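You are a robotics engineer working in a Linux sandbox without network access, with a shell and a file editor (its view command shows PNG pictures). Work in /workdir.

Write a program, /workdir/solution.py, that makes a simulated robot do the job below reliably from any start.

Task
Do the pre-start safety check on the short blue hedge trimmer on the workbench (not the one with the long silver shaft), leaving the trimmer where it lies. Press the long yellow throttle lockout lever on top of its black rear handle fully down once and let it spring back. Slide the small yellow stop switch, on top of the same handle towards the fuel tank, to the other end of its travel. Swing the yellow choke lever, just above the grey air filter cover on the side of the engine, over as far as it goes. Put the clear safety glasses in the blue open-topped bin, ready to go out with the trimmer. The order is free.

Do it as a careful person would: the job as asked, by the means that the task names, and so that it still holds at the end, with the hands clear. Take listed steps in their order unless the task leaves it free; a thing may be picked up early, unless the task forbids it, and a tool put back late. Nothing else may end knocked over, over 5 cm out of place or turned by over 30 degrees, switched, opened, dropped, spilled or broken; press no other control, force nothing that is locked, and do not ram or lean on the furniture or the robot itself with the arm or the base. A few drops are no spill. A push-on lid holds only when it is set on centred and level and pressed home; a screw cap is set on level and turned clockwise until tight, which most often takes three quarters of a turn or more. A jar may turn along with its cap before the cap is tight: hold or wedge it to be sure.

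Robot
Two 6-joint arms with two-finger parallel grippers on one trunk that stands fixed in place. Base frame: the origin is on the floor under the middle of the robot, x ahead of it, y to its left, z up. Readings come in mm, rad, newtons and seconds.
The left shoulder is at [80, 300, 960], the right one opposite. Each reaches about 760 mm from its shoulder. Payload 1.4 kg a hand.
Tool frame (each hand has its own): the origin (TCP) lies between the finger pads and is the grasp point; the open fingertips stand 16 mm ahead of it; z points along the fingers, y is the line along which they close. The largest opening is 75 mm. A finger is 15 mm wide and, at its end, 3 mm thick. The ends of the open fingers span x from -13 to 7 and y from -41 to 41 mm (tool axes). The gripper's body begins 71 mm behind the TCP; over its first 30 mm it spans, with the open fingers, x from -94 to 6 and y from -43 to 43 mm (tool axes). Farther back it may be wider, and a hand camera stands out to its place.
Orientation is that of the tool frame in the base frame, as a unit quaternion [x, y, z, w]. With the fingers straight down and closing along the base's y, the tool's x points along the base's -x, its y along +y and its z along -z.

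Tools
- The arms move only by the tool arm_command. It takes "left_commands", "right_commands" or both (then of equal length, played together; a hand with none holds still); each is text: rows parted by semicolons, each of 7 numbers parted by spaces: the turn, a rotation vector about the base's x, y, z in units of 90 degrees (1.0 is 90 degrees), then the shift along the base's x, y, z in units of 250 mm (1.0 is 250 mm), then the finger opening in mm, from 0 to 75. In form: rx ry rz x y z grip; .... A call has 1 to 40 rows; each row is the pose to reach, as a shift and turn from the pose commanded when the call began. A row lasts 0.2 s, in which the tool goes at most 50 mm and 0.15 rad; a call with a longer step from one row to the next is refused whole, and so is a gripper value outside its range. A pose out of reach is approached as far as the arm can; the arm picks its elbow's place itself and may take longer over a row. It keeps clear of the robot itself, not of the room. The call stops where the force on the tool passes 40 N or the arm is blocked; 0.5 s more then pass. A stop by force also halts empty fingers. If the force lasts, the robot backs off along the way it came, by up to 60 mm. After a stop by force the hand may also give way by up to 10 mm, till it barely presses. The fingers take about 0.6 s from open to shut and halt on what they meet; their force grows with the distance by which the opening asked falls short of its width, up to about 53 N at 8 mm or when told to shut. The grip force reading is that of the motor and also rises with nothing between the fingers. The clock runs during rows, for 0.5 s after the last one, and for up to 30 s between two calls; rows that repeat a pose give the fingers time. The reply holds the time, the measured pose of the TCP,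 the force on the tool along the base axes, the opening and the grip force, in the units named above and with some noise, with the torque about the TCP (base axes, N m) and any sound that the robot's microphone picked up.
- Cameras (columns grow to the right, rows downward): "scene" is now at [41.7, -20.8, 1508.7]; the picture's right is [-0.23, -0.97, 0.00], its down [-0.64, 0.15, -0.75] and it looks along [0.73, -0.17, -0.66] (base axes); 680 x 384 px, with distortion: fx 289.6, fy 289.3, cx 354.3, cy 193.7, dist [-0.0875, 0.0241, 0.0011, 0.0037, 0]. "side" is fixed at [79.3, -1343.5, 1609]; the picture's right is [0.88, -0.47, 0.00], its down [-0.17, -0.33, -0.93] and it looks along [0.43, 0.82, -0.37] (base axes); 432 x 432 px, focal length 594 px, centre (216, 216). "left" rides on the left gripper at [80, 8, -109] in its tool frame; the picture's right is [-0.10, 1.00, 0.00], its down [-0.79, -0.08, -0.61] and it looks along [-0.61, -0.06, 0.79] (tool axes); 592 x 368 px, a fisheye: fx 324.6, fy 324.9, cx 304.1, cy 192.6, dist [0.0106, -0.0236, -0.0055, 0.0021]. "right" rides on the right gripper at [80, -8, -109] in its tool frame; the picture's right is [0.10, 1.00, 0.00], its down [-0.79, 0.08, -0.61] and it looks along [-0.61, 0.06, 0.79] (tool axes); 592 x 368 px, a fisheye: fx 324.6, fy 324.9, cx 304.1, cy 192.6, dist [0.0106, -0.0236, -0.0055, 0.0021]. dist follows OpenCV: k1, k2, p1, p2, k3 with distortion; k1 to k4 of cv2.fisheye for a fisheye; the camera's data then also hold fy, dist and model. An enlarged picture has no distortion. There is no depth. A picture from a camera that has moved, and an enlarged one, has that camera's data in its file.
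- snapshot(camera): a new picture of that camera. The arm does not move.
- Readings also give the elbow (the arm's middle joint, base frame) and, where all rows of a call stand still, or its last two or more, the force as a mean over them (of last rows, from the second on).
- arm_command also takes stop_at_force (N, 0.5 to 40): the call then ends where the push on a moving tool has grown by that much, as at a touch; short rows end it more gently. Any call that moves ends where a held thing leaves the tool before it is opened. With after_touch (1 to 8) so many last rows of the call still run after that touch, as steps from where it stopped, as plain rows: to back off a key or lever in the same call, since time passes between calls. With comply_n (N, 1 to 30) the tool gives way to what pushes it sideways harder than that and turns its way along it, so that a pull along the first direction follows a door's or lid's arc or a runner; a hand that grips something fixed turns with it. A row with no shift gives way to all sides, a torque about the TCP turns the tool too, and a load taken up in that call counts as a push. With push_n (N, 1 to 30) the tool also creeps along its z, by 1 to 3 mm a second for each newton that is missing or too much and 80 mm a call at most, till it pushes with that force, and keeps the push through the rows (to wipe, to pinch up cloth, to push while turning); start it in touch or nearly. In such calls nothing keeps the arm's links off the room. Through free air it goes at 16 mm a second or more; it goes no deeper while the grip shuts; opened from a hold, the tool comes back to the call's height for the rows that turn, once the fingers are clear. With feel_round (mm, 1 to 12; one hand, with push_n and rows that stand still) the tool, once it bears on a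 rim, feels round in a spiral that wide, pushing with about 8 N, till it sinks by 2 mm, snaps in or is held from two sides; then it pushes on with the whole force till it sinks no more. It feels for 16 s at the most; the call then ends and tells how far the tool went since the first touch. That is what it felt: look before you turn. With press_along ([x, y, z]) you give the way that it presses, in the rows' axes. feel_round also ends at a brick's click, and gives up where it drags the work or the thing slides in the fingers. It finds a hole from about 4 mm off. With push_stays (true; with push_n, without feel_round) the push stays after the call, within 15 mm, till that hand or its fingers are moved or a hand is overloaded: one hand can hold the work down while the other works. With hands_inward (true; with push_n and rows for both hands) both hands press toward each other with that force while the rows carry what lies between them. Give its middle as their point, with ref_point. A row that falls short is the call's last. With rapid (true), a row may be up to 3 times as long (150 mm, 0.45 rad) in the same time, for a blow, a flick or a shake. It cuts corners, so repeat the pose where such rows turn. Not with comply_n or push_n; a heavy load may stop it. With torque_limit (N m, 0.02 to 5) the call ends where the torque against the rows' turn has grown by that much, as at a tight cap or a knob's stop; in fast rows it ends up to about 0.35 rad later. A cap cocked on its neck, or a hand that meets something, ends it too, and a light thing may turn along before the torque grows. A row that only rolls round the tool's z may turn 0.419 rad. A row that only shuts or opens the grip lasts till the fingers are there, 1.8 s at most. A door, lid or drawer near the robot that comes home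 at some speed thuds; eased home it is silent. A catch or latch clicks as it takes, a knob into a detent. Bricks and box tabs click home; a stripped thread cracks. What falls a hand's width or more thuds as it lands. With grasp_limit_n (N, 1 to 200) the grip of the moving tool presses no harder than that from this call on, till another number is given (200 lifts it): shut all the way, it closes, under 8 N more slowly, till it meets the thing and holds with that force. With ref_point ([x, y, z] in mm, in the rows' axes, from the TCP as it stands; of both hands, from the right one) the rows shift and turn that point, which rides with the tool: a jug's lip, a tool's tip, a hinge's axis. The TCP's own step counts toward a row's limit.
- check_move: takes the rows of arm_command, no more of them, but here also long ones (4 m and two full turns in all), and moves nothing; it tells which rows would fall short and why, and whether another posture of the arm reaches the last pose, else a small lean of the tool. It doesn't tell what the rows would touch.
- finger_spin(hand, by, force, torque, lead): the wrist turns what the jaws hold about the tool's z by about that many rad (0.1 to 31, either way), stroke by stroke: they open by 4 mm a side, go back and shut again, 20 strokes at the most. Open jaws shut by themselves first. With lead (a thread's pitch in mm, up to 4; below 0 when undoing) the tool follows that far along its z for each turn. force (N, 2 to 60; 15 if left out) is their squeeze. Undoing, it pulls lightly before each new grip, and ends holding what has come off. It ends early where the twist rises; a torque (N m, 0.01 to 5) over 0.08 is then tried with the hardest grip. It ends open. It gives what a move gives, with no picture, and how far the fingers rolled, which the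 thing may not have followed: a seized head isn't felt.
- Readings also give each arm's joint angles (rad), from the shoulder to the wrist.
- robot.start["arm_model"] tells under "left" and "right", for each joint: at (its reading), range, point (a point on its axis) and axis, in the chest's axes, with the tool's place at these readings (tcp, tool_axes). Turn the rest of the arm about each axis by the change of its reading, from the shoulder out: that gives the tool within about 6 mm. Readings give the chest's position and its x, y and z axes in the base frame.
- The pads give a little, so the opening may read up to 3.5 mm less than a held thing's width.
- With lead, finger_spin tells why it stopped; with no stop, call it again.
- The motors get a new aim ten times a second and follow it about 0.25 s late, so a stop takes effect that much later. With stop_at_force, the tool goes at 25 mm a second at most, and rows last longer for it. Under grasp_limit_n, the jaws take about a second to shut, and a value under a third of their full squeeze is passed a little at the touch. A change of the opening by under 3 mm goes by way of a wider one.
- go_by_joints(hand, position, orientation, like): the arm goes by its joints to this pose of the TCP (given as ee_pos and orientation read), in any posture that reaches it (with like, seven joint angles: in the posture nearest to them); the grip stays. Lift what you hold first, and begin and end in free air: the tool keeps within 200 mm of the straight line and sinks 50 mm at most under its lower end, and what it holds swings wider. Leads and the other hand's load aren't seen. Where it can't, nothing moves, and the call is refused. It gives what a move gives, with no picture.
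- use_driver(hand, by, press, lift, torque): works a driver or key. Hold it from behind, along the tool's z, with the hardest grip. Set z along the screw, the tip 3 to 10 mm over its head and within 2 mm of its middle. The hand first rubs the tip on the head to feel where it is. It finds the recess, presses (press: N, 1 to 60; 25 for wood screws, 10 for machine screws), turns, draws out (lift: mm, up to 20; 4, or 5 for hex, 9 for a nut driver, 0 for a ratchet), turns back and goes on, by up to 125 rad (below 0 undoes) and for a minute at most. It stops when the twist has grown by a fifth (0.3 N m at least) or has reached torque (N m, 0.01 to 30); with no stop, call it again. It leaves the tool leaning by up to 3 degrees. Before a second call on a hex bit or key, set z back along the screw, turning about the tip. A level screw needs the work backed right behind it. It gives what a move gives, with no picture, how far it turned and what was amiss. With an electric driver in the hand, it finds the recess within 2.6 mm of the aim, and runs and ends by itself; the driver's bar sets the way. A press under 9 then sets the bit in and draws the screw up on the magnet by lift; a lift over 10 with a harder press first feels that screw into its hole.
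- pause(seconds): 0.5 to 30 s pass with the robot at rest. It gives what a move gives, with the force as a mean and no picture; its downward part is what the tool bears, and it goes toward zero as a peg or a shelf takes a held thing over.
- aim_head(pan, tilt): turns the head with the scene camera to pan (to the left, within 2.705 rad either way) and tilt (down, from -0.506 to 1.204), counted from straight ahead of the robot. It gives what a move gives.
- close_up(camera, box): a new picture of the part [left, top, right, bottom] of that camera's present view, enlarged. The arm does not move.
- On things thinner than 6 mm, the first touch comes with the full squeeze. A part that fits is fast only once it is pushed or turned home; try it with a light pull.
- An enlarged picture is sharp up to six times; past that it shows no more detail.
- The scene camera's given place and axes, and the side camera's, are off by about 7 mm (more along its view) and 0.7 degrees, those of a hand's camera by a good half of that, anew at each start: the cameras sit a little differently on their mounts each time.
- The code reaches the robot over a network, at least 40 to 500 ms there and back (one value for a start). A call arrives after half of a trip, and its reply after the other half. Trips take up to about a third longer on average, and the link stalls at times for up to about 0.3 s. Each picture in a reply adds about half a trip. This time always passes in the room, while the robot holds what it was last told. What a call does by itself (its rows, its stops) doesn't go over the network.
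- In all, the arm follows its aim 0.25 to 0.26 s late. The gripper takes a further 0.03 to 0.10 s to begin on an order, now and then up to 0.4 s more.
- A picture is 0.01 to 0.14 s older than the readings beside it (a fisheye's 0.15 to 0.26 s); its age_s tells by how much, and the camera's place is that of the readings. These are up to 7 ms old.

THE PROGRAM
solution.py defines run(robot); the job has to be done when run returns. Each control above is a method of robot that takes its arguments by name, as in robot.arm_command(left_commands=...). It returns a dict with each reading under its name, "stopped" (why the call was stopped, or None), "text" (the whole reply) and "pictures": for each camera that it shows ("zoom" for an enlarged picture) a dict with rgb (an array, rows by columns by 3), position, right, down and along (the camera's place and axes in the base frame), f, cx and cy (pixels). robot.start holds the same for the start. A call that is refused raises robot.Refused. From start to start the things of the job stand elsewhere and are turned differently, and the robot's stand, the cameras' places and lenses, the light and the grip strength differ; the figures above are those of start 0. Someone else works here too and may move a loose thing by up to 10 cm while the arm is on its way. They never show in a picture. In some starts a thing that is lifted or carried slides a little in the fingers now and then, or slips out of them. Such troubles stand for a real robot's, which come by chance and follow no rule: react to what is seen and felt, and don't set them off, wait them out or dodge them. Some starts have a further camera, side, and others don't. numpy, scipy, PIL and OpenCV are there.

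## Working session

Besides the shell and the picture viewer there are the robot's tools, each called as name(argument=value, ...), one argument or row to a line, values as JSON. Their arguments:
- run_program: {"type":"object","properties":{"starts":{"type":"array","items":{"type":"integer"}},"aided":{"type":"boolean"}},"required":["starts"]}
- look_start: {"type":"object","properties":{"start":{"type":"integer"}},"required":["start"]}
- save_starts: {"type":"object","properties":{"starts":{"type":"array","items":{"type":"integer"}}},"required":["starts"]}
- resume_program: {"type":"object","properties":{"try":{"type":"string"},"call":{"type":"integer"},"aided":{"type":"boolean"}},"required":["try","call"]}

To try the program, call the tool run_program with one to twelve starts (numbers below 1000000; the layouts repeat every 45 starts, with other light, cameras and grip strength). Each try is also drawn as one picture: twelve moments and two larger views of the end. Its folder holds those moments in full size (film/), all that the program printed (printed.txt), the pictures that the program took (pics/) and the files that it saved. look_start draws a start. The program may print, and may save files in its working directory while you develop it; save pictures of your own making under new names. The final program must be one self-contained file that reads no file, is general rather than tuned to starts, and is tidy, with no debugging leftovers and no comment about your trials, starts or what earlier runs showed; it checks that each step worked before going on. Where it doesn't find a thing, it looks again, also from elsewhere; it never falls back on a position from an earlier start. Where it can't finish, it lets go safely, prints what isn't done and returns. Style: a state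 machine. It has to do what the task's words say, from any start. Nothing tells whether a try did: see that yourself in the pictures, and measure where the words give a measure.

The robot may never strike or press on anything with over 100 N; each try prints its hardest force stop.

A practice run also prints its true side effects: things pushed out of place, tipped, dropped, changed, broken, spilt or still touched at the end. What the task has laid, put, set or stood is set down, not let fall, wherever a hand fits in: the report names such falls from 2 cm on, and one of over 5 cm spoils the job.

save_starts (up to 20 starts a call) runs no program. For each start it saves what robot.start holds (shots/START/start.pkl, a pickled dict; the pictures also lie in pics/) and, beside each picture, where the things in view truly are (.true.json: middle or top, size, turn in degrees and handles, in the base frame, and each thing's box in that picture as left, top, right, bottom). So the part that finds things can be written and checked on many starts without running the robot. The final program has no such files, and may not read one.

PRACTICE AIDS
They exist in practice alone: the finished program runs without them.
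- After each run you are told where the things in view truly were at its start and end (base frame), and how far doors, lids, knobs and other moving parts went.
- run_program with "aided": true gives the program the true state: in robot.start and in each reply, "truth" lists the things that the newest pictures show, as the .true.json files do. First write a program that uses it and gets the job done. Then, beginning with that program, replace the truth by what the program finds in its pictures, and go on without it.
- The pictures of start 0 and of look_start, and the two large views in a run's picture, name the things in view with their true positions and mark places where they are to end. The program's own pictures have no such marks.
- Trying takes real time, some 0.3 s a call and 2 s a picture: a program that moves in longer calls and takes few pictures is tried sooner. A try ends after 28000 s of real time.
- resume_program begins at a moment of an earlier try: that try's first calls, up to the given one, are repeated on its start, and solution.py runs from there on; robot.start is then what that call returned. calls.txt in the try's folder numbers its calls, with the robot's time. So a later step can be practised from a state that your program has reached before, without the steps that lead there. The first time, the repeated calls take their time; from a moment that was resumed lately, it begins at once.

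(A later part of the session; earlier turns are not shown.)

```bash
cd /workdir/dev && cat build.sh && wc -l src/*.py && cat src/10_geom.py src/15_fit.py
```

```text
#!/bin/bash
# usage: build.sh [experiment.py]  (keeps #DEV lines)   |   build.sh final
cd /workdir/dev
if [ "$1" = final ]; then cat src/*.py | grep -v '#DEV' > ../solution.py
else cat src/*.py $1 > ../solution.py; fi
cat src/*.py > sol.py
python3 -m py_compile ../solution.py
  204 src/10_geom.py
  130 src/15_fit.py
   96 src/20_trimmer.py
  170 src/30_arm.py
  107 src/40_job.py
  707 total
import functools
import itertools

import cv2
import numpy as np
from scipy.optimize import least_squares
from scipy.spatial.transform import Rotation

UP = np.array([0.0, 0.0, 1.0])
BENCH_Z = 920.0


class Trouble(Exception):
    """A step could not be carried out."""


# ---------------------------------------------------------------- geometry

def vec(*values):
    return np.array(values, float)


def norm(v):
    return np.linalg.norm(v, axis=-1)


def unit(v):
    return v / np.maximum(norm(v), 1e-9)[..., None]


def rotation(rotvec):
    return cv2.Rodrigues(np.asarray(rotvec, float))[0]


def rotvec_of(matrix):
    return Rotation.from_matrix(matrix).as_rotvec()


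def turn(axis, degrees):
    return rotation(np.eye(3)["xyz".index(axis)] * np.radians(degrees))


def orthonormal(matrix):
    u, _, vt = np.linalg.svd(np.asarray(matrix, float))
    return u @ vt


def bearing(v):
    return np.degrees(np.arctan2(v[1], v[0]))


def tool_axes(heading, dip, roll=0.0):
    """Fingers pointing along `heading`, `dip` below level; at roll 0 the camera hangs below."""
    return turn("z", heading) @ turn("y", 90 + dip) @ turn("z", roll)


class Pose:
    """A rigid placement; calling it takes points from its own frame to the outer one."""

    def __init__(self, axes, origin):
        self.R = np.asarray(axes, float)
        self.p = np.asarray(origin, float)

    def __call__(self, points):
        return np.asarray(points, float) @ self.R.T + self.p

    def __matmul__(self, other):
        return Pose(self.R @ other.R, self(other.p))

    def local(self, points):
        return (np.asarray(points, float) - self.p) @ self.R

    def inverse(self):
        return Pose(self.R.T, -self.p @ self.R)

    def shifted(self, shift):
        return Pose(self.R, self.p + shift)

    def turned(self, matrix, about):
        return Pose(matrix @ self.R, about + matrix @ (self.p - about))

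    @property
    def yaw(self):
        return bearing(self.R[:, 0])


def box_corners(centre, half, tilt=0.0):
    signs = np.array(list(itertools.product((-1, 1), repeat=3)))
    return signs * half @ turn("x", tilt).T + centre


def box_distance(points, boxes):
    """Signed distance from each point to the nearest of the boxes [x0, x1, y0, y1, z0, z1]."""
    out = np.maximum(boxes[:, 0::2] - points[..., None, :], points[..., None, :] - boxes[:, 1::2])
    return (norm(np.maximum(out, 0)) + np.minimum(out.max(-1), 0)).min(-1)


def behind_boxes(eye, points, boxes):
    """Which of the points the boxes hide from the eye."""
    ray = (points - eye)[:, None, :] + 1e-9
    a, b = (boxes[:, 0::2] - eye) / ray, (boxes[:, 1::2] - eye) / ray
    enter, leave = np.minimum(a, b).max(-1), np.maximum(a, b).min(-1)
    return ((enter < leave) & (enter > 0) & (enter < 1)).any(-1)


# ---------------------------------------------------------------- pictures

class View:
    """A picture together with the camera that took it."""

    def __init__(self, picture):
        self.rgb = np.asarray(picture["rgb"], np.float32)
        self.size = np.array(self.rgb.shape[1::-1])
        self.eye = np.array(picture["position"], float)
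        self.axes = orthonormal([picture["right"], picture["down"], picture["along"]])
        self.focal = vec(picture["f"], picture.get("fy", picture["f"]))
        self.centre = vec(picture["cx"], picture["cy"])
        self.fisheye = picture.get("model") == "fisheye"
        self.dist = np.array(picture.get("dist", np.zeros(5)), float)
        self.blind = np.zeros(self.rgb.shape[:2], np.uint8)

    def yellow_edges(self):
        return edge_rating((self.rgb[..., :2].min(-1) - self.rgb[..., 2]) / 12, yellowness(self.rgb))

    def blue_edges(self):
        return edge_rating((self.rgb[..., 2] - self.rgb[..., 0]) / 12, blueness(self.rgb))

    def project(self, points):
        x, y, z = np.moveaxis((np.asarray(points, float) - self.eye) @ self.axes.T, -1, 0)
        if self.fisheye:
            r = np.hypot(x, y) + 1e-9
            angle = np.arctan2(r, z)
            scale = angle * np.polyval([*self.dist[3::-1], 1], np.minimum(angle, 1.3) ** 2) / r
            u, v = x * scale, y * scale
        else:
            k1, k2, p1, p2, k3 = self.dist
            x, y = (np.clip(c / np.maximum(z, 1e-3), -3, 3) for c in (x, y))
            r2 = x * x + y * y
            radial = np.polyval([k3, k2, k1, 1], np.minimum(r2, 3))
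            u = x * radial + 2 * p1 * x * y + p2 * (r2 + 2 * x * x)
            v = y * radial + p1 * (r2 + 2 * y * y) + 2 * p2 * x * y
        return np.stack([u, v], -1) * self.focal + self.centre

    def rays(self, pixels):
        flat = ((np.asarray(pixels, float) - self.centre) / self.focal).reshape(-1, 1, 2)
        undistort = cv2.fisheye.undistortPoints if self.fisheye else cv2.undistortPoints
        flat = undistort(flat, np.eye(3), self.dist).reshape(-1, 2)
        return unit(np.c_[flat, np.ones(len(flat))] @ self.axes)

    def on_level(self, pixels, z):
        """Where the rays through the pixels meet the level plane at height z."""
        rays = self.rays(pixels)
        return self.eye + rays * ((z - self.eye[2]) / np.minimum(rays[:, 2], -1e-3))[:, None]

    def pixels_per_mm(self, points):
        offset = np.asarray(points, float) - self.eye
        return self.focal[0] / (norm(offset) if self.fisheye else np.abs(offset @ self.axes[2]))

    def shows(self, pixels, margin=2):
        inside = ((pixels >= margin) & (pixels <= self.size - 1 - margin)).all(-1)
        return inside & (sample(self.blind, pixels, cv2.INTER_NEAREST) == 0)


def sample(image, pixels, how=cv2.INTER_LINEAR):
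    """The image's values at an array of pixel positions; zero outside it."""
    shape, count = pixels.shape[:-1], pixels[..., 0].size
    grid = np.zeros(((count // 1000 + 1) * 1000, 2), np.float32)
    grid[:count] = pixels.reshape(-1, 2)
    values = cv2.remap(image, grid.reshape(-1, 1000, 2), None, how)
    return values.reshape(-1, *image.shape[2:])[:count].reshape(shape + image.shape[2:])


def ramp(values, low, high):
    return np.clip((values - low) / (high - low), 0, 1).astype(np.float32)


def blur(image, sigma):
    return cv2.GaussianBlur(image, (0, 0), sigma)


def yellowness(rgb):
    r, g, b = np.moveaxis(rgb, -1, 0)
    return ramp((np.minimum(r, g) - b) / (g + 12), 0.42, 0.6) * ramp(g / (r + 5), 0.5, 0.6)


def blueness(rgb):
    r, _, b = np.moveaxis(rgb, -1, 0)
    return ramp((b - r) / (b + 15), 0.12, 0.3)


def darkness(rgb):
    value = rgb.max(-1)
    return ramp(value / np.percentile(value, 80), 0.4, 0.22)


def peak_of(scores):
    """The (column, row) of the highest score, to a fraction of a cell, or None at the border."""
    row, col = np.unravel_index(scores.argmax(), scores.shape)
    if not (0 < row < scores.shape[0] - 1 and 0 < col < scores.shape[1] - 1):
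        return None
    lines = scores[row, col - 1:col + 2], scores[row - 1:row + 2, col]
    return vec(col, row) + [0.5 * (a - c) / min(a - 2 * b + c, -1e-9) for a, b, c in lines]


# ---------------------------------------------------------------- fitting models to pictures
#
# A "mark" is (image, points): the image is high where those points of a thing should show.
# A "cue" is a row [x, y, z, nu, nv, place, weight]: this point of the thing was seen at that
# place along the picture's direction (nu, nv).

def grid_of(*axes):
    return np.stack(np.meshgrid(*axes, indexing="ij"), -1).reshape(-1, len(axes))


def span(reach, step):
    return np.arange(-(reach // step), reach // step + 0.5) * step


def best_match(view, marks, pose, shifts, yaws=(0,)):
    """Tries the pose with every shift and yaw; returns the best one and its score (up to 1)."""
    best, top = pose, -np.inf
    for yaw in yaws:
        turned = Pose(turn("z", yaw) @ pose.R, pose.p)
        scores = 0
        for image, points in marks:
            pixels = view.project(turned(points) + shifts[:, None])
            scores += np.where(view.shows(pixels), sample(image, pixels), 0.35).mean(1) / len(marks)
        if scores.max() > top:
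            best, top = turned.shifted(shifts[scores.argmax()]), scores.max()
    return best, top


def search_bench(view, marks, pose, shifts, yaws, step):
    """As best_match, then closing in on the best placement from a grid `step` mm wide."""
    pose, score = best_match(view, marks, pose, shifts, yaws)
    for size in (step / 2, step / 5):
        shifts = grid_of(span(3 * size, size), span(3 * size, size), [0])
        pose, score = best_match(view, marks, pose, shifts, span(3, 1) * size / step * 5)
    return pose, score


def outline(view, pose, corners, spacing=2.5):
    """Points on the silhouette of a convex part, with their outward directions in the picture."""
    pixels = view.project(pose(corners))
    hull = cv2.convexHull(pixels.astype(np.float32), returnPoints=False).ravel()
    starts, ends = corners[hull], corners[np.roll(hull, -1)]
    lengths = norm(pixels[np.roll(hull, -1)] - pixels[hull]) / view.pixels_per_mm(pose(starts))
    along = np.arange(spacing / 2, lengths.sum(), spacing)
    side = np.searchsorted(np.cumsum(lengths), along)
    share = 1 - (np.cumsum(lengths)[side] - along) / lengths[side]
    points = starts[side] + (ends - starts)[side] * share[:, None]
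    return points, across(view, pose, points, unit(ends - starts)[side])


def across(view, pose, points, tangents):
    step = unit(view.project(pose(points + tangents)) - view.project(pose(points)))
    return step[:, ::-1] * [1, -1]


def line_cues(view, pose, points, normals, respond, reach, swell=0.0, weight=0.5):
    """Looks along each normal for the peak of `respond`, which rates profiles of the picture."""
    if not len(points):
        return np.zeros((0, 7))
    scale = view.pixels_per_mm(pose(points))
    centres = view.project(pose(points)) + normals * (swell * scale)[:, None]
    pitch = max(0.5, np.median(scale) / 4)
    steps = span(reach * np.median(scale) + 7 * pitch, pitch)
    pixels = centres[:, None] + steps[:, None] * normals[:, None]
    rating = respond(pixels) * view.shows(pixels)
    rating = (rating * np.exp(-0.4 * (steps / steps[-1]) ** 2))[:, 5:-5]
    peak = rating[:, 1:-1].argmax(1)
    before, at, after = (rating[np.arange(len(peak)), peak + i] for i in range(3))
    found = (at > 1) & (at >= np.maximum(before, after))
    offset = steps[6 + peak] + pitch * 0.5 * (before - after) / np.minimum(before - 2 * at + after, -1e-6)
    place = (view.project(pose(points)) * normals).sum(1) + offset
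    return np.c_[points, normals, place, np.full(len(place), weight)][found]


def edge_rating(strength, presence):
    """Rates the steps on a profile where a colour ends."""
    def respond(pixels):
        level, there = sample(strength, pixels), sample(presence, pixels)
        drop = np.roll(level, 2, 1) - np.roll(level, -2, 1)
        return drop * (np.roll(there, 5, 1) - np.roll(there, -5, 1) > 0.4)
    return respond


def disc_cues(view, pose, discs, reach):
    """Finds bright or dark discs [x, y, z, radius, sign] that face along the thing's -x."""
    shade, cues = np.log(view.rgb[..., 1] + 10), []
    for *centre, radius, sign in discs:
        if not view.shows(view.project(pose(centre)), 8) or unit(centre - pose.local(view.eye))[0] < 0.55:
            continue
        inner, outer = span(1.7 * radius, 1 / 3), span(1.7 * radius + reach + 0.7, 1 / 3)
        patch = grid_of([0], outer, outer).reshape(len(outer), len(outer), 3)
        patch = sample(shade, np.clip(view.project(pose(centre + patch)), 0, view.size - 1))
        disc = sign * np.clip(2 * (radius - np.hypot(inner, inner[:, None])), -1, 1)
        scores = cv2.matchTemplate(patch, disc.astype(np.float32), cv2.TM_CCOEFF_NORMED)
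        peak = peak_of(scores)
        if peak is not None and scores.max() > 0.68:
            dz, dy = (peak - (len(scores) - 1) / 2) / 3
            u, v = view.project(pose(centre + vec(0, dy, dz)))
            cues += [[*centre, 1, 0, u, 2.5], [*centre, 0, 1, v, 2.5]]
    return np.reshape(cues, (-1, 7))


def misfit(view, pose, cues):
    """How far each cue lies from the model, in mm."""
    points = pose(cues[:, :3])
    return ((view.project(points) * cues[:, 3:5]).sum(1) - cues[:, 5]) / view.pixels_per_mm(points)


def refine(view, pose, find_cues, reaches, pivot, slack):
    """Fits the pose to the picture, letting it go by about `slack` (mm, degrees) about the pivot.

    Returns the pose and the cues that agree with it."""
    spread = np.repeat([slack[0], np.radians(slack[1])], 3)

    def moved(change):
        return pose.turned(rotation(change[3:] * spread[3:]), pivot).shifted(change[:3] * spread[:3])

    change = np.zeros(6)
    for reach in reaches:
        cues = find_cues(view, moved(change), reach)
        if len(cues) < 6:
            return pose, cues[:0]
        for width in reach * vec(1, 0.5, 0.3, 0.25, 0.25):
            errors = misfit(view, moved(change), cues)
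            slope = np.stack([misfit(view, moved(change + 0.01 * e), cues) - errors for e in np.eye(6)], 1) * 100
            weights = (cues[:, 6] / max(0.5, reach / 4)) ** 2 / (1 + (errors / width) ** 2) ** 2
            change -= np.linalg.solve(slope.T * weights @ slope + np.eye(6), slope.T * weights @ errors + change)
    return moved(change), cues[np.abs(misfit(view, moved(change), cues)) < reaches[-1] / 2]
```

```bash
cd /workdir/dev && cat src/20_trimmer.py src/30_arm.py
```

```text
# ---------------------------------------------------------------- the trimmer
#
# Its frame: origin on the bench under the fuel cap, y towards the rear handle, x away from the
# air filter's side.

SCREWS = vec([-14.2, 211.3, 80.4, 3.8, 1], [-14.5, 191.4, 20.2, 3.8, 1], [-14.8, 91.0, 17.3, 2.6, 1],
             [-18.0, 31.8, 23.7, 4.6, 1], [-18.0, 3.3, 23.5, 4.6, 1], [-17.8, 48.0, 84.2, 2.6, 1],
             [-14.7, 103.4, 129.0, 2.4, 1], [-15.0, 86.0, 131.4, 3.6, 1], [-55.3, -163.8, 166.0, 3, -1],
             [-49.0, -172.6, 126.5, 3, -1], [-49.5, -173.1, 57.5, 3, -1], [-55.6, -53.6, 145.7, 3, -1])
HANDLE_TOP = vec([62, 145], [85, 141.5], [100, 138], [118, 134], [150, 125.5], [170, 117])
LEVER_PIVOT, LEVER_TRAVEL = vec(0, 105, 126), 9.0
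SWITCH_TRAVEL = 11 * unit(vec(0, -0.99, 0.15))
CHOKE_PIVOT, CHOKE_TRAVEL = vec(-58, -117, 145.3), 45.0
ENGINE = vec(-55, 55, -186, -30, 30, 181)
TRIMMER_BOXES = vec(ENGINE, [-45, 45, -135, -35, 0, 200], [-62, 15, -62, 8, 190, 212],
                    [-100, -55, -166, -84, 0, 140], [-112, -100, -135, -113, 90, 118],
                    [-48, 48, -40, 48, 0, 130], [-24, 24, -24, 24, 0, 152], [-16, 16, 45, 70, 0, 145],
                    [-16, 16, 70, 170, 0, 120], [-16, 16, 170, 225, 0, 115],
                    [-125, 125, -262, -205, 0, 212], [-70, 70, -310, -170, 0, 160])


def prism(profile, half_width):
    return vec(*[[x, y, z] for y, z in profile for x in (-half_width, half_width)])


def column(plan, low, high):
    return vec(*[[x, y, z] for x, y in plan for z in (low, high)])


def handle_top(y):
    return np.interp(y, *HANDLE_TOP.T)


COVER = column([(side * x, y) for side in (-1, 1) for x, y in
                [(33.5, -30.2), (53.8, -50.4), (53.8, -173.8), (42.4, -184.5)]], 160.2, 178.8)
PARTS = {    # the corners of each part's core and the radius by which it is rounded
    "cap": (column([turn("z", a)[:2, 0] * 22.6 for a in range(0, 360, 10)], 131.5, 150.5), 0.8),
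    "knob": (box_corners([-105.2, -124.0, 103.7], [3.3, 1.2, 11], -30), 2.5),
    "trigger": (prism([(114.1, 93.4), (112.1, 84.5), (108.9, 76.5), (87.2, 96.7)], 4.3), 1.5),
    "lever": (prism([(117.3, 133), (140.3, 133.4), (151.6, 131.4), (160.2, 128.4), (163, 125.5),
                     (164.7, 116.2)], 3.5), 2.0),
    "switch": (box_corners([0, 79.9, 145], [4.4, 3.0, 2.2], -8.6), 1.3),
    "choke": (box_corners([-64.7, -130.5, 145.3], [8.2, 13.4, 3.5]), 1.3),
}


def part_pose(name, state):
    """Where a part sits in the trimmer after this share of its travel."""
    home = Pose(np.eye(3), np.zeros(3))
    if name == "lever":
        return home.turned(turn("x", -LEVER_TRAVEL * state), LEVER_PIVOT)
    if name == "choke":
        return home.turned(turn("z", -CHOKE_TRAVEL * state), CHOKE_PIVOT)
    return home.shifted(SWITCH_TRAVEL * state)


def part_cues(view, pose, name, state, reach):
    corners, radius = PARTS[name]
    points, normals = outline(view, pose, part_pose(name, state)(corners))
    heights = points[:, 2]
    clear = {"trigger": heights < 92, "choke": heights > 145, "knob": heights > 0,
             "cap": ~behind_boxes(pose.local(view.eye), points - [0, 3, 0], ENGINE[None])
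             }.get(name, heights + radius > handle_top(points[:, 1]) + 2)
    return line_cues(view, pose, points[clear], normals[clear], view.yellow_edges, reach, radius)


def cover_cues(view, pose, reach):
    """The two ends and the near lower edge of the engine's blue cover."""
    points, normals = outline(view, pose, COVER, 3)
    ends = (points[:, 2] > 161) & (points[:, 2] < 177)
    lower = grid_of([-53.8], np.arange(-170, -52, 6), [160.2])
    points = np.vstack([points[ends], lower])
    normals = np.vstack([normals[ends], across(view, pose, lower, vec(0, 1, 0))])
    return line_cues(view, pose, points, normals, view.blue_edges, reach, 1.5)


def trimmer_cues(states):
    """The cues of the fixed parts and of the controls whose states are given."""
    def find(view, pose, reach):
        parts = {"cap": 0, "knob": 0, "trigger": 0, **states}
        return np.vstack([disc_cues(view, pose, SCREWS, reach), cover_cues(view, pose, reach)]
                         + [part_cues(view, pose, name, state, reach) for name, state in parts.items()])
    return find


def trimmer_marks(view, softness):
    yellow = vec([-22, 0, 141], [-18, 12, 141], [-18, -10, 141], [-108, -120, 111], [-108, -124, 104],
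                 [-108, -128, 97], [-73, -123, 147], [-73, -136, 147], [-5, 140, 132], [-5, 153, 129],
                 [-5, 76, 146], [-5, 104, 88])
    black = vec([-14, 72, 120], [-14, 95, 116], [-14, 125, 120], [-14, 150, 104], [-14, 175, 97],
                [-14, 203, 62], [-14, 191, 38], [-14, 150, 20], [-14, 110, 20], [-14, 60, 24], [-14, 58, 90])
    blue = grid_of([-55], np.linspace(-140, -55, 6), [164, 175])
    return [(blur(yellowness(view.rgb), softness), yellow), (blur(darkness(view.rgb), softness), black),
            (blur(blueness(view.rgb), softness), blue)]


# ---------------------------------------------------------------- arms
#
# A posture is six joint angles in degrees: swing, shoulder, elbow, wrist pitch, wrist yaw, roll.

LIMITS = vec([-145, 145], [-60, 115], [5, 172], [-85, 85], [-85, 85], [-115, 115])
SHOULDER, UPPER_ARM, FOREARM, WRIST_LINK = vec(20, 0, 0), vec(0, 0, 264), vec(-60, 0, 245), vec(0, 0, 74)
WRIST = vec(-44, 0, -166.3)    # where the last two joints meet, in the tool frame
TIP = vec(6, 0, 16)            # the lower corner of the shut fingertips, in the tool frame
HAND_CAMERA = vec(80, 0, -109)
FOLDED, RAISED = (-17, 83, 79, 0, 0), (-17, 83, -5, 0, 0)


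def at_tip(axes, tip):
    return Pose(axes, tip - axes @ TIP)


def hand_spheres(gap):
    """The hand as spheres [x, y, z, radius] in the tool frame."""
    finger = [(13, [1], 3), (0, [3, -9], 3), (-15, [1, -12, -24], 5),
              (-35, [-4, -25, -45], 10), (-58, [-8, -35, -60, -80], 15)]
    spheres = [[x, side * (gap / 2 + half), z, half]
               for z, xs, half in finger for x in xs for side in (-1, 1)]
    spheres += [[x, y, -86, 20] for x in (-78, -44, -10) for y in (-32, 0, 32)]
    spheres += [[-44, 0, z, 36] for z in (-120, -145, -166)]
    spheres += [[80, 0, -112, 26], [45, 0, -118, 14], [15, 0, -118, 14]]
    return np.array(spheres, float)


def between(a, b, share):
    return Pose(rotation(rotvec_of(b.R @ a.R.T) * share) @ a.R, a.p + (b.p - a.p) * share)


def rows_needed(a, b, step):
    return max(norm(b.p - a.p) / step, norm(rotvec_of(b.R @ a.R.T)) / min(0.13, step / 150))


class Arm:
    """One arm with its gripper and camera; poses are given as the readings give them."""

    def __init__(self, robot, side):
        self.robot, self.side = robot, side
        self.base = robot.start["chest position"] + vec(60, 300 if side == "left" else -300, 0)
        self.camera_shift = np.zeros(3)
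        self.read(robot.start)
        self.grip = float(np.clip(self.gap, 0, 75))

    def forward(self, q):
        """The tool's pose in this posture, and the places of the elbow and the two wrist joints."""
        plane = turn("z", q[0])
        pitches = [plane @ turn("y", angle) for angle in np.cumsum(q[1:4])]
        links = [axes @ link for axes, link in zip(pitches, (UPPER_ARM, FOREARM, WRIST_LINK))]
        joints = self.base + plane @ SHOULDER + np.cumsum(links, 0)
        axes = pitches[-1] @ turn("x", q[4]) @ turn("z", q[5])
        return Pose(axes, joints[-1] - axes @ WRIST), joints

    def posture_at(self, pose):
        """The posture that puts the tool there, whatever the joints' limits; NaN if too far."""
        wrist = pose(WRIST) - self.base
        plane = turn("z", bearing(wrist))
        pitch, yaw, roll = Rotation.from_matrix(plane.T @ pose.R).as_euler("YXZ", degrees=True)
        pitch = (pitch + 60) % 360 - 60
        end = plane.T @ wrist - SHOULDER - turn("y", pitch) @ WRIST_LINK
        a, b, c = norm(UPPER_ARM), norm(FOREARM), norm(end)
        cosine = (c * c - a * a - b * b) / (2 * a * b)
        bend = np.arccos(cosine) if abs(cosine) < 1 else np.nan
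        shoulder = bearing(end[::-2]) - bearing([a + b * np.cos(bend), b * np.sin(bend)])
        elbow = np.degrees(bend) - bearing(FOREARM[::-2])
        return vec(bearing(wrist), shoulder, elbow, pitch - shoulder - elbow, yaw, roll)

    def reaches(self, pose):
        """Whether the tool can go there with the elbow still bent and the joints within range."""
        q = self.posture_at(pose)
        return ((q > LIMITS[:, 0]) & (q < LIMITS[:, 1])).all() and q[2] > 30

    def spheres(self, pose, gap):
        """The hand and forearm as centres in the base frame and radii."""
        hand = hand_spheres(gap)
        elbow, end, wrist = self.forward(self.posture_at(pose))[1]
        forearm = np.vstack([np.linspace(wrist, end, 3), np.linspace(end, elbow, 6)])
        return np.vstack([pose(hand[:, :3]), forearm]), np.r_[hand[:, 3], np.full(len(forearm), 38)]

    def read(self, reply):
        own = {key[len(self.side) + 1:]: value for key, value in reply.items()
               if key.startswith(self.side + "_")}
        self.pose = Pose(Rotation.from_quat(own["orientation"]).as_matrix(), own["ee_pos"])
        self.force = np.array(own["wrist_force"], float)
        self.gap = own["finger_gap"]

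    def play(self, poses, grip=None, **options):
        """Runs the poses as rows. Returns why the arm was stopped, or None."""
        self.grip = self.grip if grip is None else grip
        origin = self.pose
        for first in range(0, len(poses), 40):
            part = poses[first:first + 40]
            rows = [np.r_[rotvec_of(pose.R @ origin.R.T) / (np.pi / 2), (pose.p - origin.p) / 250,
                          self.grip] for pose in part]
            text = "; ".join(" ".join(f"{value:.5f}" for value in row) for row in rows)
            reply = self.robot.arm_command(**{self.side + "_commands": text}, **options)
            self.read(reply)
            self.reply = reply  #DEV
            if "out of reach" in reply["text"] or reply["stopped"]: print("  !!", reply["stopped"], [l for l in reply["text"].split("\n") if "out of reach" in l])  #DEV
            if reply["stopped"]:
                return reply["stopped"]
            origin = part[-1]
        return None

    def move(self, *goals, step=35, hold=0, **options):
        """Straight through the goals, at most `step` mm a row."""
        poses = [self.pose]
        for goal in goals:
            start = poses[-1]
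            count = max(1, int(np.ceil(rows_needed(start, goal, step))))
            poses += [between(start, goal, (i + 1) / count) for i in range(count)]
        return self.play(poses[1:] + poses[-1:] * hold, **options)

    def path(self, *postures):
        """The tool's poses on the way through the postures, evenly by the joints."""
        poses, q = [], self.posture_at(self.pose)
        for goal in np.array(postures, float):
            coarse = [self.forward(q + (goal - q) * share)[0] for share in np.linspace(0, 1, 9)]
            count = int(np.ceil(8 * max(rows_needed(a, b, 40) for a, b in zip(coarse, coarse[1:])) + 1e-6))
            poses += [self.forward(q + (goal - q) * (i + 1) / count)[0] for i in range(count)]
            q = goal
        return poses

    def look(self):
        """A picture from the hand's camera, with the part that the hand covers marked blind."""
        reply = self.robot.snapshot(camera=self.side)
        LAST["truth"] = reply.get("truth", [])  #DEV
        view = View(reply["pictures"][self.side])
        view.eye = view.eye + self.pose.R @ self.camera_shift
        mask_hand(view, self.pose, self.gap)
        return view


def mask_hand(view, tool, gap):
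    finger = vec([7, 0, 16], [-5, 0, 16], [7, 3, 16], [7, 11, -15], [7, 0, -50], [7, 30, -50],
                 [-75, 0, -50], [-75, 30, -50])
    parts = [(finger + [0, gap / 2, 0]) * [1, side, 1] for side in (-1, 1)]
    parts.append(box_corners([-44, 0, -80], [50, 24 + gap / 2, 10]))
    for corners in parts:
        hull = cv2.convexHull(view.project(tool(corners)).round().astype(np.int32))
        cv2.fillConvexPoly(view.blind, hull, 1)
        cv2.polylines(view.blind, [hull], True, 1, 8)


def camera_shift(view, tool, gap):
    """How far the hand's camera sits off its given place, judged by the two open fingertips."""
    shade, rows, sides = np.log(view.rgb[..., 1] + 10), [], []
    size = int(9 * view.pixels_per_mm(tool.p))
    for side in (-1, 1):
        underside = (vec([6, 0, 16], [6, 2, 16], [7, 10, -20], [7, 0, -20]) + [0, gap / 2, 0]) * [1, side, 1]
        corners = view.project(tool(underside))
        apex = corners[:2].mean(0)
        pattern = np.full((2 * size + 1, 2 * size + 1), 255, np.uint8)
        cv2.fillConvexPoly(pattern, (16 * (corners - apex + size)).astype(np.int32), 0, cv2.LINE_AA, 4)
        around = span(2.2 * size, 1)
        patch = cv2.getRectSubPix(shade, (len(around), len(around)), apex.tolist())
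        scores = cv2.matchTemplate(patch, pattern.astype(np.float32), cv2.TM_CCOEFF_NORMED)
        peak = peak_of(scores)
        if peak is None or scores.max() < 0.6:
            return None
        ray = view.rays(apex + peak - (len(scores) - 1) / 2)[0] @ tool.R
        self_check.append((apex + peak - (len(scores) - 1) / 2, corners-apex, scores.max()))  #DEV
        rows.append(np.eye(3) - np.outer(ray, ray))
        sides.append(rows[-1] @ (underside[:2].mean(0) - tool.local(view.eye)))
    return np.linalg.lstsq(np.vstack(rows), np.concatenate(sides), rcond=None)[0]
self_check = []  #DEV
```

```bash
cd /workdir/dev && cat src/40_job.py e7.py; ls /workdir /workdir/runs /workdir/dev
```

```text
# ---------------------------------------------------------------- the job

def viewpoint(target, heading, rise, distance):
    """The tool's pose whose camera has the target just clear of the fingertips, seen from `rise` degrees."""
    axes = tool_axes(heading, rise + 20)
    eye = target - distance * tool_axes(heading, rise)[:, 2]
    return Pose(axes, eye - axes @ HAND_CAMERA)


class Job:
    def __init__(self, robot):
        self.robot = robot
        self.arms = {side: Arm(robot, side) for side in ("left", "right")}
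        self.obstacles = {}    # name: (pose, boxes)
        self.states = {"lever": 0.0, "switch": 0.0, "choke": 0.0}
        self.trimmer = None    # as the head sees it
        self.near = None       # as the working hand sees it

    # ---- moving about

    def clearance(self, arm, pose, gap=75):
        centres, radii = arm.spheres(pose, gap)
        return min((box_distance(place.local(centres), boxes) - radii).min()
                   for place, boxes in self.obstacles.values())

    def travel(self, arm, posture, grip=None):
        """To the posture, by the most direct of a few ways that keeps well clear of things."""
        swing = arm.posture_at(arm.pose)[0]
        ways = [[posture], [(posture[0], *FOLDED), posture], [(swing, *FOLDED), (posture[0], *FOLDED), posture]]
        path = max((arm.path(*way) for way in ways),
                   key=lambda poses: min(60, *(self.clearance(arm, pose) for pose in poses)))
        if arm.play(path, grip):
            raise Trouble(f"the {arm.side} arm was stopped on its way")

    def calibrate(self, arm):
        """Holds the open hand up against the ceiling to find where its camera sits."""
        for swing in (0, 25, -25):
            self.travel(arm, (self.trimmer.yaw + swing, *RAISED), 75)
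            picture = self.robot.close_up(camera=arm.side, box=[174, 20, 434, 280])["pictures"]["zoom"]
            shift = camera_shift(View(picture), arm.pose, arm.gap)
            if shift is not None and norm(shift) < 20:
                arm.camera_shift = shift
                print("shift", arm.side, shift.round(1))  #DEV
                return
        raise Trouble(f"the {arm.side} camera does not show the fingertips")

    # ---- following the trimmer with a hand's camera

    def track(self, arm, target, reach=0, moving=None):
        """Fits the trimmer to a new picture, searching up to `reach` mm from where it was."""
        view = arm.look()
        cues = trimmer_cues({name: state for name, state in self.states.items() if name != moving})
        pivot = self.near(target)
        fits = [refine(view, self.near, cues, reaches, pivot, slack)
                for reaches, slack in (((3, 2, 2), (2, 0.7)), ((7, 4, 2, 2), (4, 1.5)))]
        if reach:
            marks = trimmer_marks(view, 3 * view.pixels_per_mm(pivot))
            for depth in span(reach, 15):
                shifts = grid_of(span(reach, 4), span(reach, 4), [depth]) @ view.axes
                guess = best_match(view, marks, self.near, shifts)[0]
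                fits.append(refine(view, guess, cues, (8, 5, 3, 2), pivot, (15, 4 if reach > 20 else 1.5)))
        pose, agreeing = max(fits, key=lambda fit: fit[1][:, 6].sum())
        found = cues(view, pose, 4)[:, 6].sum()
        self.log(arm, view, pose, agreeing, found)  #DEV
        if agreeing[:, 6].sum() < max(20, 0.55 * found):
            raise Trouble("the trimmer was not recognised from the hand")
        self.near = pose
        self.obstacles["trimmer"] = pose, TRIMMER_BOXES
        return view

    def tip(self, arm):
        return self.near.local(arm.pose(TIP))

    def bring(self, arm, goal, tolerance, grip=None, step=15):
        """Brings the hand to a pose in the trimmer's frame, correcting by sight."""
        for _ in range(5):
            arm.move(self.near @ goal, step=step, grip=grip)
            for _ in range(2):
                if (np.abs(self.tip(arm) - goal(TIP)) > 0.7 * tolerance).any():
                    arm.move(self.near @ goal, step=step)
            view = self.track(arm, goal(TIP))
            if (np.abs(self.tip(arm) - goal(TIP)) < tolerance).all():
                return view
        raise Trouble("the hand could not be lined up")

    def size_up(self, arm, target, grip):
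        """Looks at this point of the trimmer from a safe distance."""
        point = self.near(target)
        for rise, distance in itertools.product((20, 10, 30), (330, 380, 290, 450)):
            pose = viewpoint(point, bearing(point - arm.base), rise, distance)
            if arm.reaches(pose) and self.clearance(arm, pose) > 60:
                self.travel(arm, arm.posture_at(pose), grip)
                return self.track(arm, target, 45)
        raise Trouble("there is no place to look at the trimmer from")

    def log(self, arm, view, pose, agreeing, found):  #DEV
        import pickle  #DEV
        d = self.near.inverse() @ pose; tip = pose.local(arm.pose(TIP)); R = pose.R.T @ arm.pose.R  #DEV
        print(f" L{len(LOG)} w={agreeing[:, 6].sum():.0f}/{found:.0f} s{(agreeing[:, 6] > 1).sum() // 2} j={norm(d(tip) - tip):.1f}/{np.degrees(norm(rotvec_of(d.R))):.1f} tip={tip.round(1)} h={bearing(R[:, 2]):.0f} dip={-np.degrees(np.arcsin(R[2, 2])):.0f} gap={arm.gap}", *TRUE(self.robot).values())  #DEV
        LOG.append(dict(view={k: (v.astype(np.uint8) if k == 'rgb' else v) for k, v in view.__dict__.items() if 'edges' not in k}, pose=(pose.R, pose.p), prior=(self.near.R, self.near.p), tool=(arm.pose.R, arm.pose.p), gap=arm.gap, states=dict(self.states), truth=TRUE(self.robot)))  #DEV
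        pickle.dump(LOG, open("log.pkl", "wb"))  #DEV
LOG = []  #DEV
LAST = {}  #DEV
def TRUE(robot):  #DEV
    return {t["name"].split()[-2]: t.get("now") for t in LAST.get("truth", []) if t["name"].split()[-2] in ("lockout", "stop", "choke")}  #DEV


def setup(robot):
    J=Job(robot); v=View(robot.start['pictures']['scene'])
    P,sc=search_bench(v,trimmer_marks(v,2),Pose(np.eye(3),[0,0,BENCH_Z]),grid_of(np.arange(350,950,12),np.arange(-750,750,12),[0]),span(60,10),12)
    J.trimmer=J.near=P; J.obstacles={'trimmer':(P,TRIMMER_BOXES),'bench':(P,vec([-245,700,-1200,900,-40,0]))}
    a=J.arms['left']; a.move(Pose(a.pose.R,np.r_[a.pose.p[:2]-[15,0],1010])); a.play(a.path((a.posture_at(a.pose)[0],*FOLDED)))
    J.calibrate(a); return J,a
def run(robot):
    J,a=setup(robot); tr=J.track
    def soft(*x,**k):
        try: return tr(*x,**k)
        except Trouble: print('   LOST')
    J.track=soft
    J.size_up(a,vec(0,80,110),62)
    tol=vec(2,2,2)
    R=tool_axes(0,12,15)
    J.travel(a,a.posture_at(J.near@at_tip(R,vec(-60,72,160))),42); J.track(a,vec(0,80,130),15)
    J.bring(a,at_tip(R,vec(3,72,152)),tol)
    J.bring(a,at_tip(R,vec(3,71.5,139)),vec(2,2,1.5))
    print('slide')
    for n in (6,10,16,25):
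        a.move(a.pose,grip=0,hold=3,grasp_limit_n=n); print(n,a.reply['left_gripper_force']); J.track(a,vec(0,80,145),moving='switch')
    J.states['switch']=1
    a.move(a.pose,grip=36,hold=2); a.move(J.near@at_tip(R,vec(-60,72,165)),step=10); J.track(a,vec(0,80,145),moving='switch')
    J.size_up(a,vec(-60,-100,120),40)
    R=tool_axes(-5,20)
    J.travel(a,a.posture_at(J.near@at_tip(R,vec(-120,-126,170)))); J.track(a,vec(-65,-130,145),15)
    J.bring(a,at_tip(R,vec(-84,-129,146)),vec(3,1.5,2))
    J.bring(a,at_tip(R,vec(-64,-130.5,143.5)),vec(1.5,1.5,1.5),step=6)
    print('pinch'); a.move(a.pose,grip=0,hold=3,grasp_limit_n=25); J.track(a,vec(-65,-130,145),moving='choke')
    for i in range(7):
        a.move(a.pose.turned(turn('z',-8),J.near(CHOKE_PIVOT)),step=8); J.track(a,vec(-65,-130,145),moving='choke')
    a.move(a.pose,grip=37,hold=2); J.track(a,vec(-65,-130,145),moving='choke')
    a.move(a.pose.shifted(a.pose.R@[0,0,-50]),step=10); J.track(a,vec(-65,-130,145),moving='choke')
/workdir:
__pycache__
dev
pics
runs
shots
solution.py
start0

/workdir/dev:
ba.pkl
ba.py
ba0.pkl
build.sh
cams.pkl
cams2.pkl
cams3.pkl
carve.py
e1.py
e2.py
e3.py
e4.py
e5.py
e6.py
e7.py
fits.pkl
full.py
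gauge.py
lg.py
lib0.py
lib1.py
lib2.py
m0.png
m1.png
m2.png
m3.png
mont.py
ov.py
reach.py
reach2.py
reg.py
screws.pkl
screws.py
sfm.py
sfm2.py
sfm3.py
sfm4.py
sfm_m.pkl
sfm_x.pkl
shapes.pkl
shp.py
sol.py
src
t.py
t1.py
t2.py
t3.py
t4.py
t5.py
tab.py
truth.py
v.png

/workdir/runs:
004_start0
005_start17
006_start17
007_start38
008_start38
009_start38
010_start2
011_start15
011_start18
011_start2
011_start23
011_start40
011_start5
012_start12
012_start15
012_start31
012_start36
013_start2
014_start2
015_start2
016_start2
```

run_program(
  starts=[2],
  aided=true,
)

```text
start 2: the program crashed; ended at 75 s after 60 calls; force stops 0; side effects: trimmer lockout was not taken as far as it goes; trimmer choke was not taken as far as it goes; picture: runs/017_start2/film.png
truly, at the start (base frame, mm): short hedge trimmer throttle lockout lever middle [690.0, 310.0, 1046.0], turned to -0.0 degrees (shut 0.0, open 9.0); short hedge trimmer stop switch middle [690.0, 251.0, 1065.0], slid to -0.0 (shut 0.0, open 11.0); short hedge trimmer choke lever middle [628.0, 39.0, 1065.0], turned to 0.0 degrees (shut 0.0, open 45.0); safety glasses middle [541.0, -123.0, 941.0], turned 93.0 degrees; parts bin middle [599.0, -405.0, 982.0], turned -40.0 degrees; safety glasses left temple middle [510.0, -130.0, 947.0], turned to -0.0 degrees (shut 0.0, open 88.0); safety glasses right temple middle [517.0, -120.0, 947.0], turned to -0.0 degrees (shut 0.0, open 88.0); short hedge trimmer throttle trigger middle [690.0, 272.0, 1012.0], turned to -0.0 degrees (shut 0.0, open 22.0); short hedge trimmer primer bulb middle [632.0, 98.0, 995.0], slid to -0.0 (shut 0.0, open 6.0); short hedge trimmer filter cover knob middle [586.0, 45.0, 1023.0], turned to 0.0 degrees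 (shut 0.0, open 90.0); short hedge trimmer air filter cover middle [601.0, 45.0, 1024.0], turned to 0.0 degrees (shut 0.0, open 100.0); short hedge trimmer fuel cap middle [690.0, 170.0, 1062.0], turned -90.0 degrees; short hedge trimmer starter handle middle [645.0, 135.0, 1123.0], slid to -0.0 (shut 0.0, open 450.0); short hedge trimmer spark plug boot middle [655.0, -30.0, 1036.0], turned to -0.0 degrees (shut 0.0, open 38.0); short hedge trimmer middle [692.0, 126.0, 1024.0], turned -90.0 degrees
truly, at the end (base frame, mm): short hedge trimmer throttle lockout lever middle [698.0, 311.0, 1046.0], turned to -0.0 degrees (shut 0.0, open 9.0); short hedge trimmer stop switch middle [698.0, 241.0, 1067.0], slid to 11.0 (shut 0.0, open 11.0); short hedge trimmer choke lever middle [634.0, 41.0, 1065.0], turned to 0.0 degrees (shut 0.0, open 45.0); safety glasses middle [541.0, -123.0, 941.0], turned 93.0 degrees; parts bin middle [599.0, -405.0, 982.0], turned -40.0 degrees; short hedge trimmer air filter cover middle [606.0, 47.0, 1024.0], turned to 0.0 degrees (shut 0.0, open 100.0); short hedge trimmer filter cover knob middle [592.0, 47.0, 1023.0], turned to 0.0 degrees (shut 0.0, open 90.0); short hedge trimmer primer bulb middle [638.0, 100.0, 995.0], slid to -0.0 (shut 0.0, open 6.0); short hedge trimmer spark plug boot middle [660.0, -29.0, 1036.0], turned to -0.0 degrees (shut 0.0, open 38.0); short hedge trimmer middle [698.0, 127.0, 1024.0], turned -91.0 degrees; short hedge trimmer starter handle middle [652.0, 136.0, 1123.0], slid to -0.0 (shut 0.0, open 450.0); short hedge trimmer fuel cap middle [697.0, 171.0, 1062.0], turned -91.0 degrees; safety glasses left temple middle [510.0, -130.0, 947.0], turned to -0.0 degrees (shut 0.0, open 88.0); safety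 glasses right temple middle [517.0, -120.0, 947.0], turned to -0.0 degrees (shut 0.0, open 88.0); short hedge trimmer throttle trigger middle [698.0, 273.0, 1012.0], turned to -0.0 degrees (shut 0.0, open 22.0)
truly, parts that move: short hedge trimmer throttle lockout lever turns from 0 (shut) to 9 (open) degrees: -0 at the start, -0 to -0 on the way, -0 at the end; short hedge trimmer stop switch slides from 0 (shut) to 11 (open) mm: -0 at the start, -0 to 11 on the way, 11 at the end; short hedge trimmer choke lever turns from 0 (shut) to 45 (open) degrees: 0 at the start, 0 to 0 on the way, 0 at the end; safety glasses left temple turns from 0 (shut) to 88 (open) degrees: -0 at the start, -0 to -0 on the way, -0 at the end; safety glasses right temple turns from 0 (shut) to 88 (open) degrees: -0 at the start, -0 to -0 on the way, -0 at the end; short hedge trimmer throttle trigger turns from 0 (shut) to 22 (open) degrees: -0 at the start, -0 to -0 on the way, -0 at the end; short hedge trimmer primer bulb slides from 0 (shut) to 6 (open) mm: -0 at the start, -0 to -0 on the way, -0 at the end; short hedge trimmer filter cover knob turns from 0 (shut) to 90 (open) degrees: 0 at the start, 0 to 0 on the way, 0 at the end
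shift left [-2.6  3.5  4. ]
 L0 w=92/105 s7 j=16.7/3.3 tip=[-181.2   94.   202.2] h=-3 dip=39 gap=62.0 -0.0 -0.0 0.0
 L1 w=71/75 s3 j=5.7/1.6 tip=[-62.9  65.8 167.7] h=-1 dip=13 gap=42.2 -0.0 -0.0 0.0
 L2 w=50/56 s3 j=4.7/0.8 tip=[  2.9  66.9 151.1] h=0 dip=11 gap=42.2 -0.0 -0.0 0.0
 L3 w=49/54 s3 j=0.3/0.2 tip=[  3.5  73.4 152. ] h=0 dip=12 gap=42.2 -0.0 -0.0 0.0
 L4 w=46/52 s3 j=1.1/0.2 tip=[  3.3  73.5 135.9] h=0 dip=12 gap=42.2 -0.0 -0.0 0.0
 L5 w=46/50 s3 j=1.3/0.1 tip=[  3.3  72.1 134.4] h=-0 dip=12 gap=42.2 -0.0 -0.0 0.0
 L6 w=46/51 s3 j=1.2/0.1 tip=[  2.9  72.8 138. ] h=0 dip=12 gap=42.2 -0.0 -0.0 0.0
slide
6 4.5
 L7 w=52/56 s3 j=2.5/0.3 tip=[  3.8  66.5 141.4] h=-1 dip=11 gap=18.6 -0.0 11.0 0.0
10 9.1
 L8 w=53/56 s3 j=0.2/0.1 tip=[  3.9  66.2 141.7] h=-1 dip=11 gap=18.3 -0.0 11.0 -0.0
16 16.5
 L9 w=52/56 s3 j=0.1/0.1 tip=[  4.   66.1 141.7] h=-1 dip=11 gap=18.3 -0.0 11.0 -0.0
25 23.0
 L10 w=53/56 s3 j=0.1/0.1 tip=[  4.   66.1 141.7] h=-1 dip=11 gap=18.3 -0.0 11.0 -0.0
 L11 w=76/78 s4 j=3.7/0.5 tip=[-59.4  78.5 169.4] h=0 dip=12 gap=36.1 -0.0 11.0 0.0
 L12 w=94/100 s6 j=4.0/1.5 tip=[-219.5  -36.6  211.4] h=-20 dip=39 gap=40.1 -0.0 11.0 0.0
 L13 w=66/70 s3 j=5.9/0.9 tip=[-126.4 -125.8  175.2] h=-6 dip=20 gap=40.1 -0.0 11.0 0.0
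 L14 w=40/47 s1 j=3.9/0.2 tip=[ -88.8 -132.5  140.9] h=-5 dip=21 gap=40.1 -0.0 11.0 0.0
 L15 w=38/44 s1 j=2.6/0.5 tip=[ -88.2 -132.5  141.8] h=-6 dip=20 gap=39.9 -0.0 11.0 0.0
 L16 w=40/46 s1 j=1.7/0.6 tip=[ -88.5 -132.3  141.4] h=-6 dip=22 gap=40.3 -0.0 11.0 0.0
 L17 w=41/46 s1 j=2.5/1.0 tip=[ -75.6 -125.7  153.3] h=-3 dip=18 gap=40.1 -0.0 11.0 0.0
 L18 w=47/56 s2 j=3.5/0.5 tip=[ -83.9 -124.5  143.6] h=-4 dip=20 gap=40.1 -0.0 11.0 0.0
Traceback (most recent call last):
  File "solution.py", line 736, in run
    J.bring(a,at_tip(R,vec(-84,-129,146)),vec(3,1.5,2))
    ~~~~~~~^^^^^^^^^^^^^^^^^^^^^^^^^^^^^^^^^^^^^^^^^^^^
  File "solution.py", line 686, in bring
    raise Trouble("the hand could not be lined up")
<run_path>.Trouble: the hand could not be lined up
```

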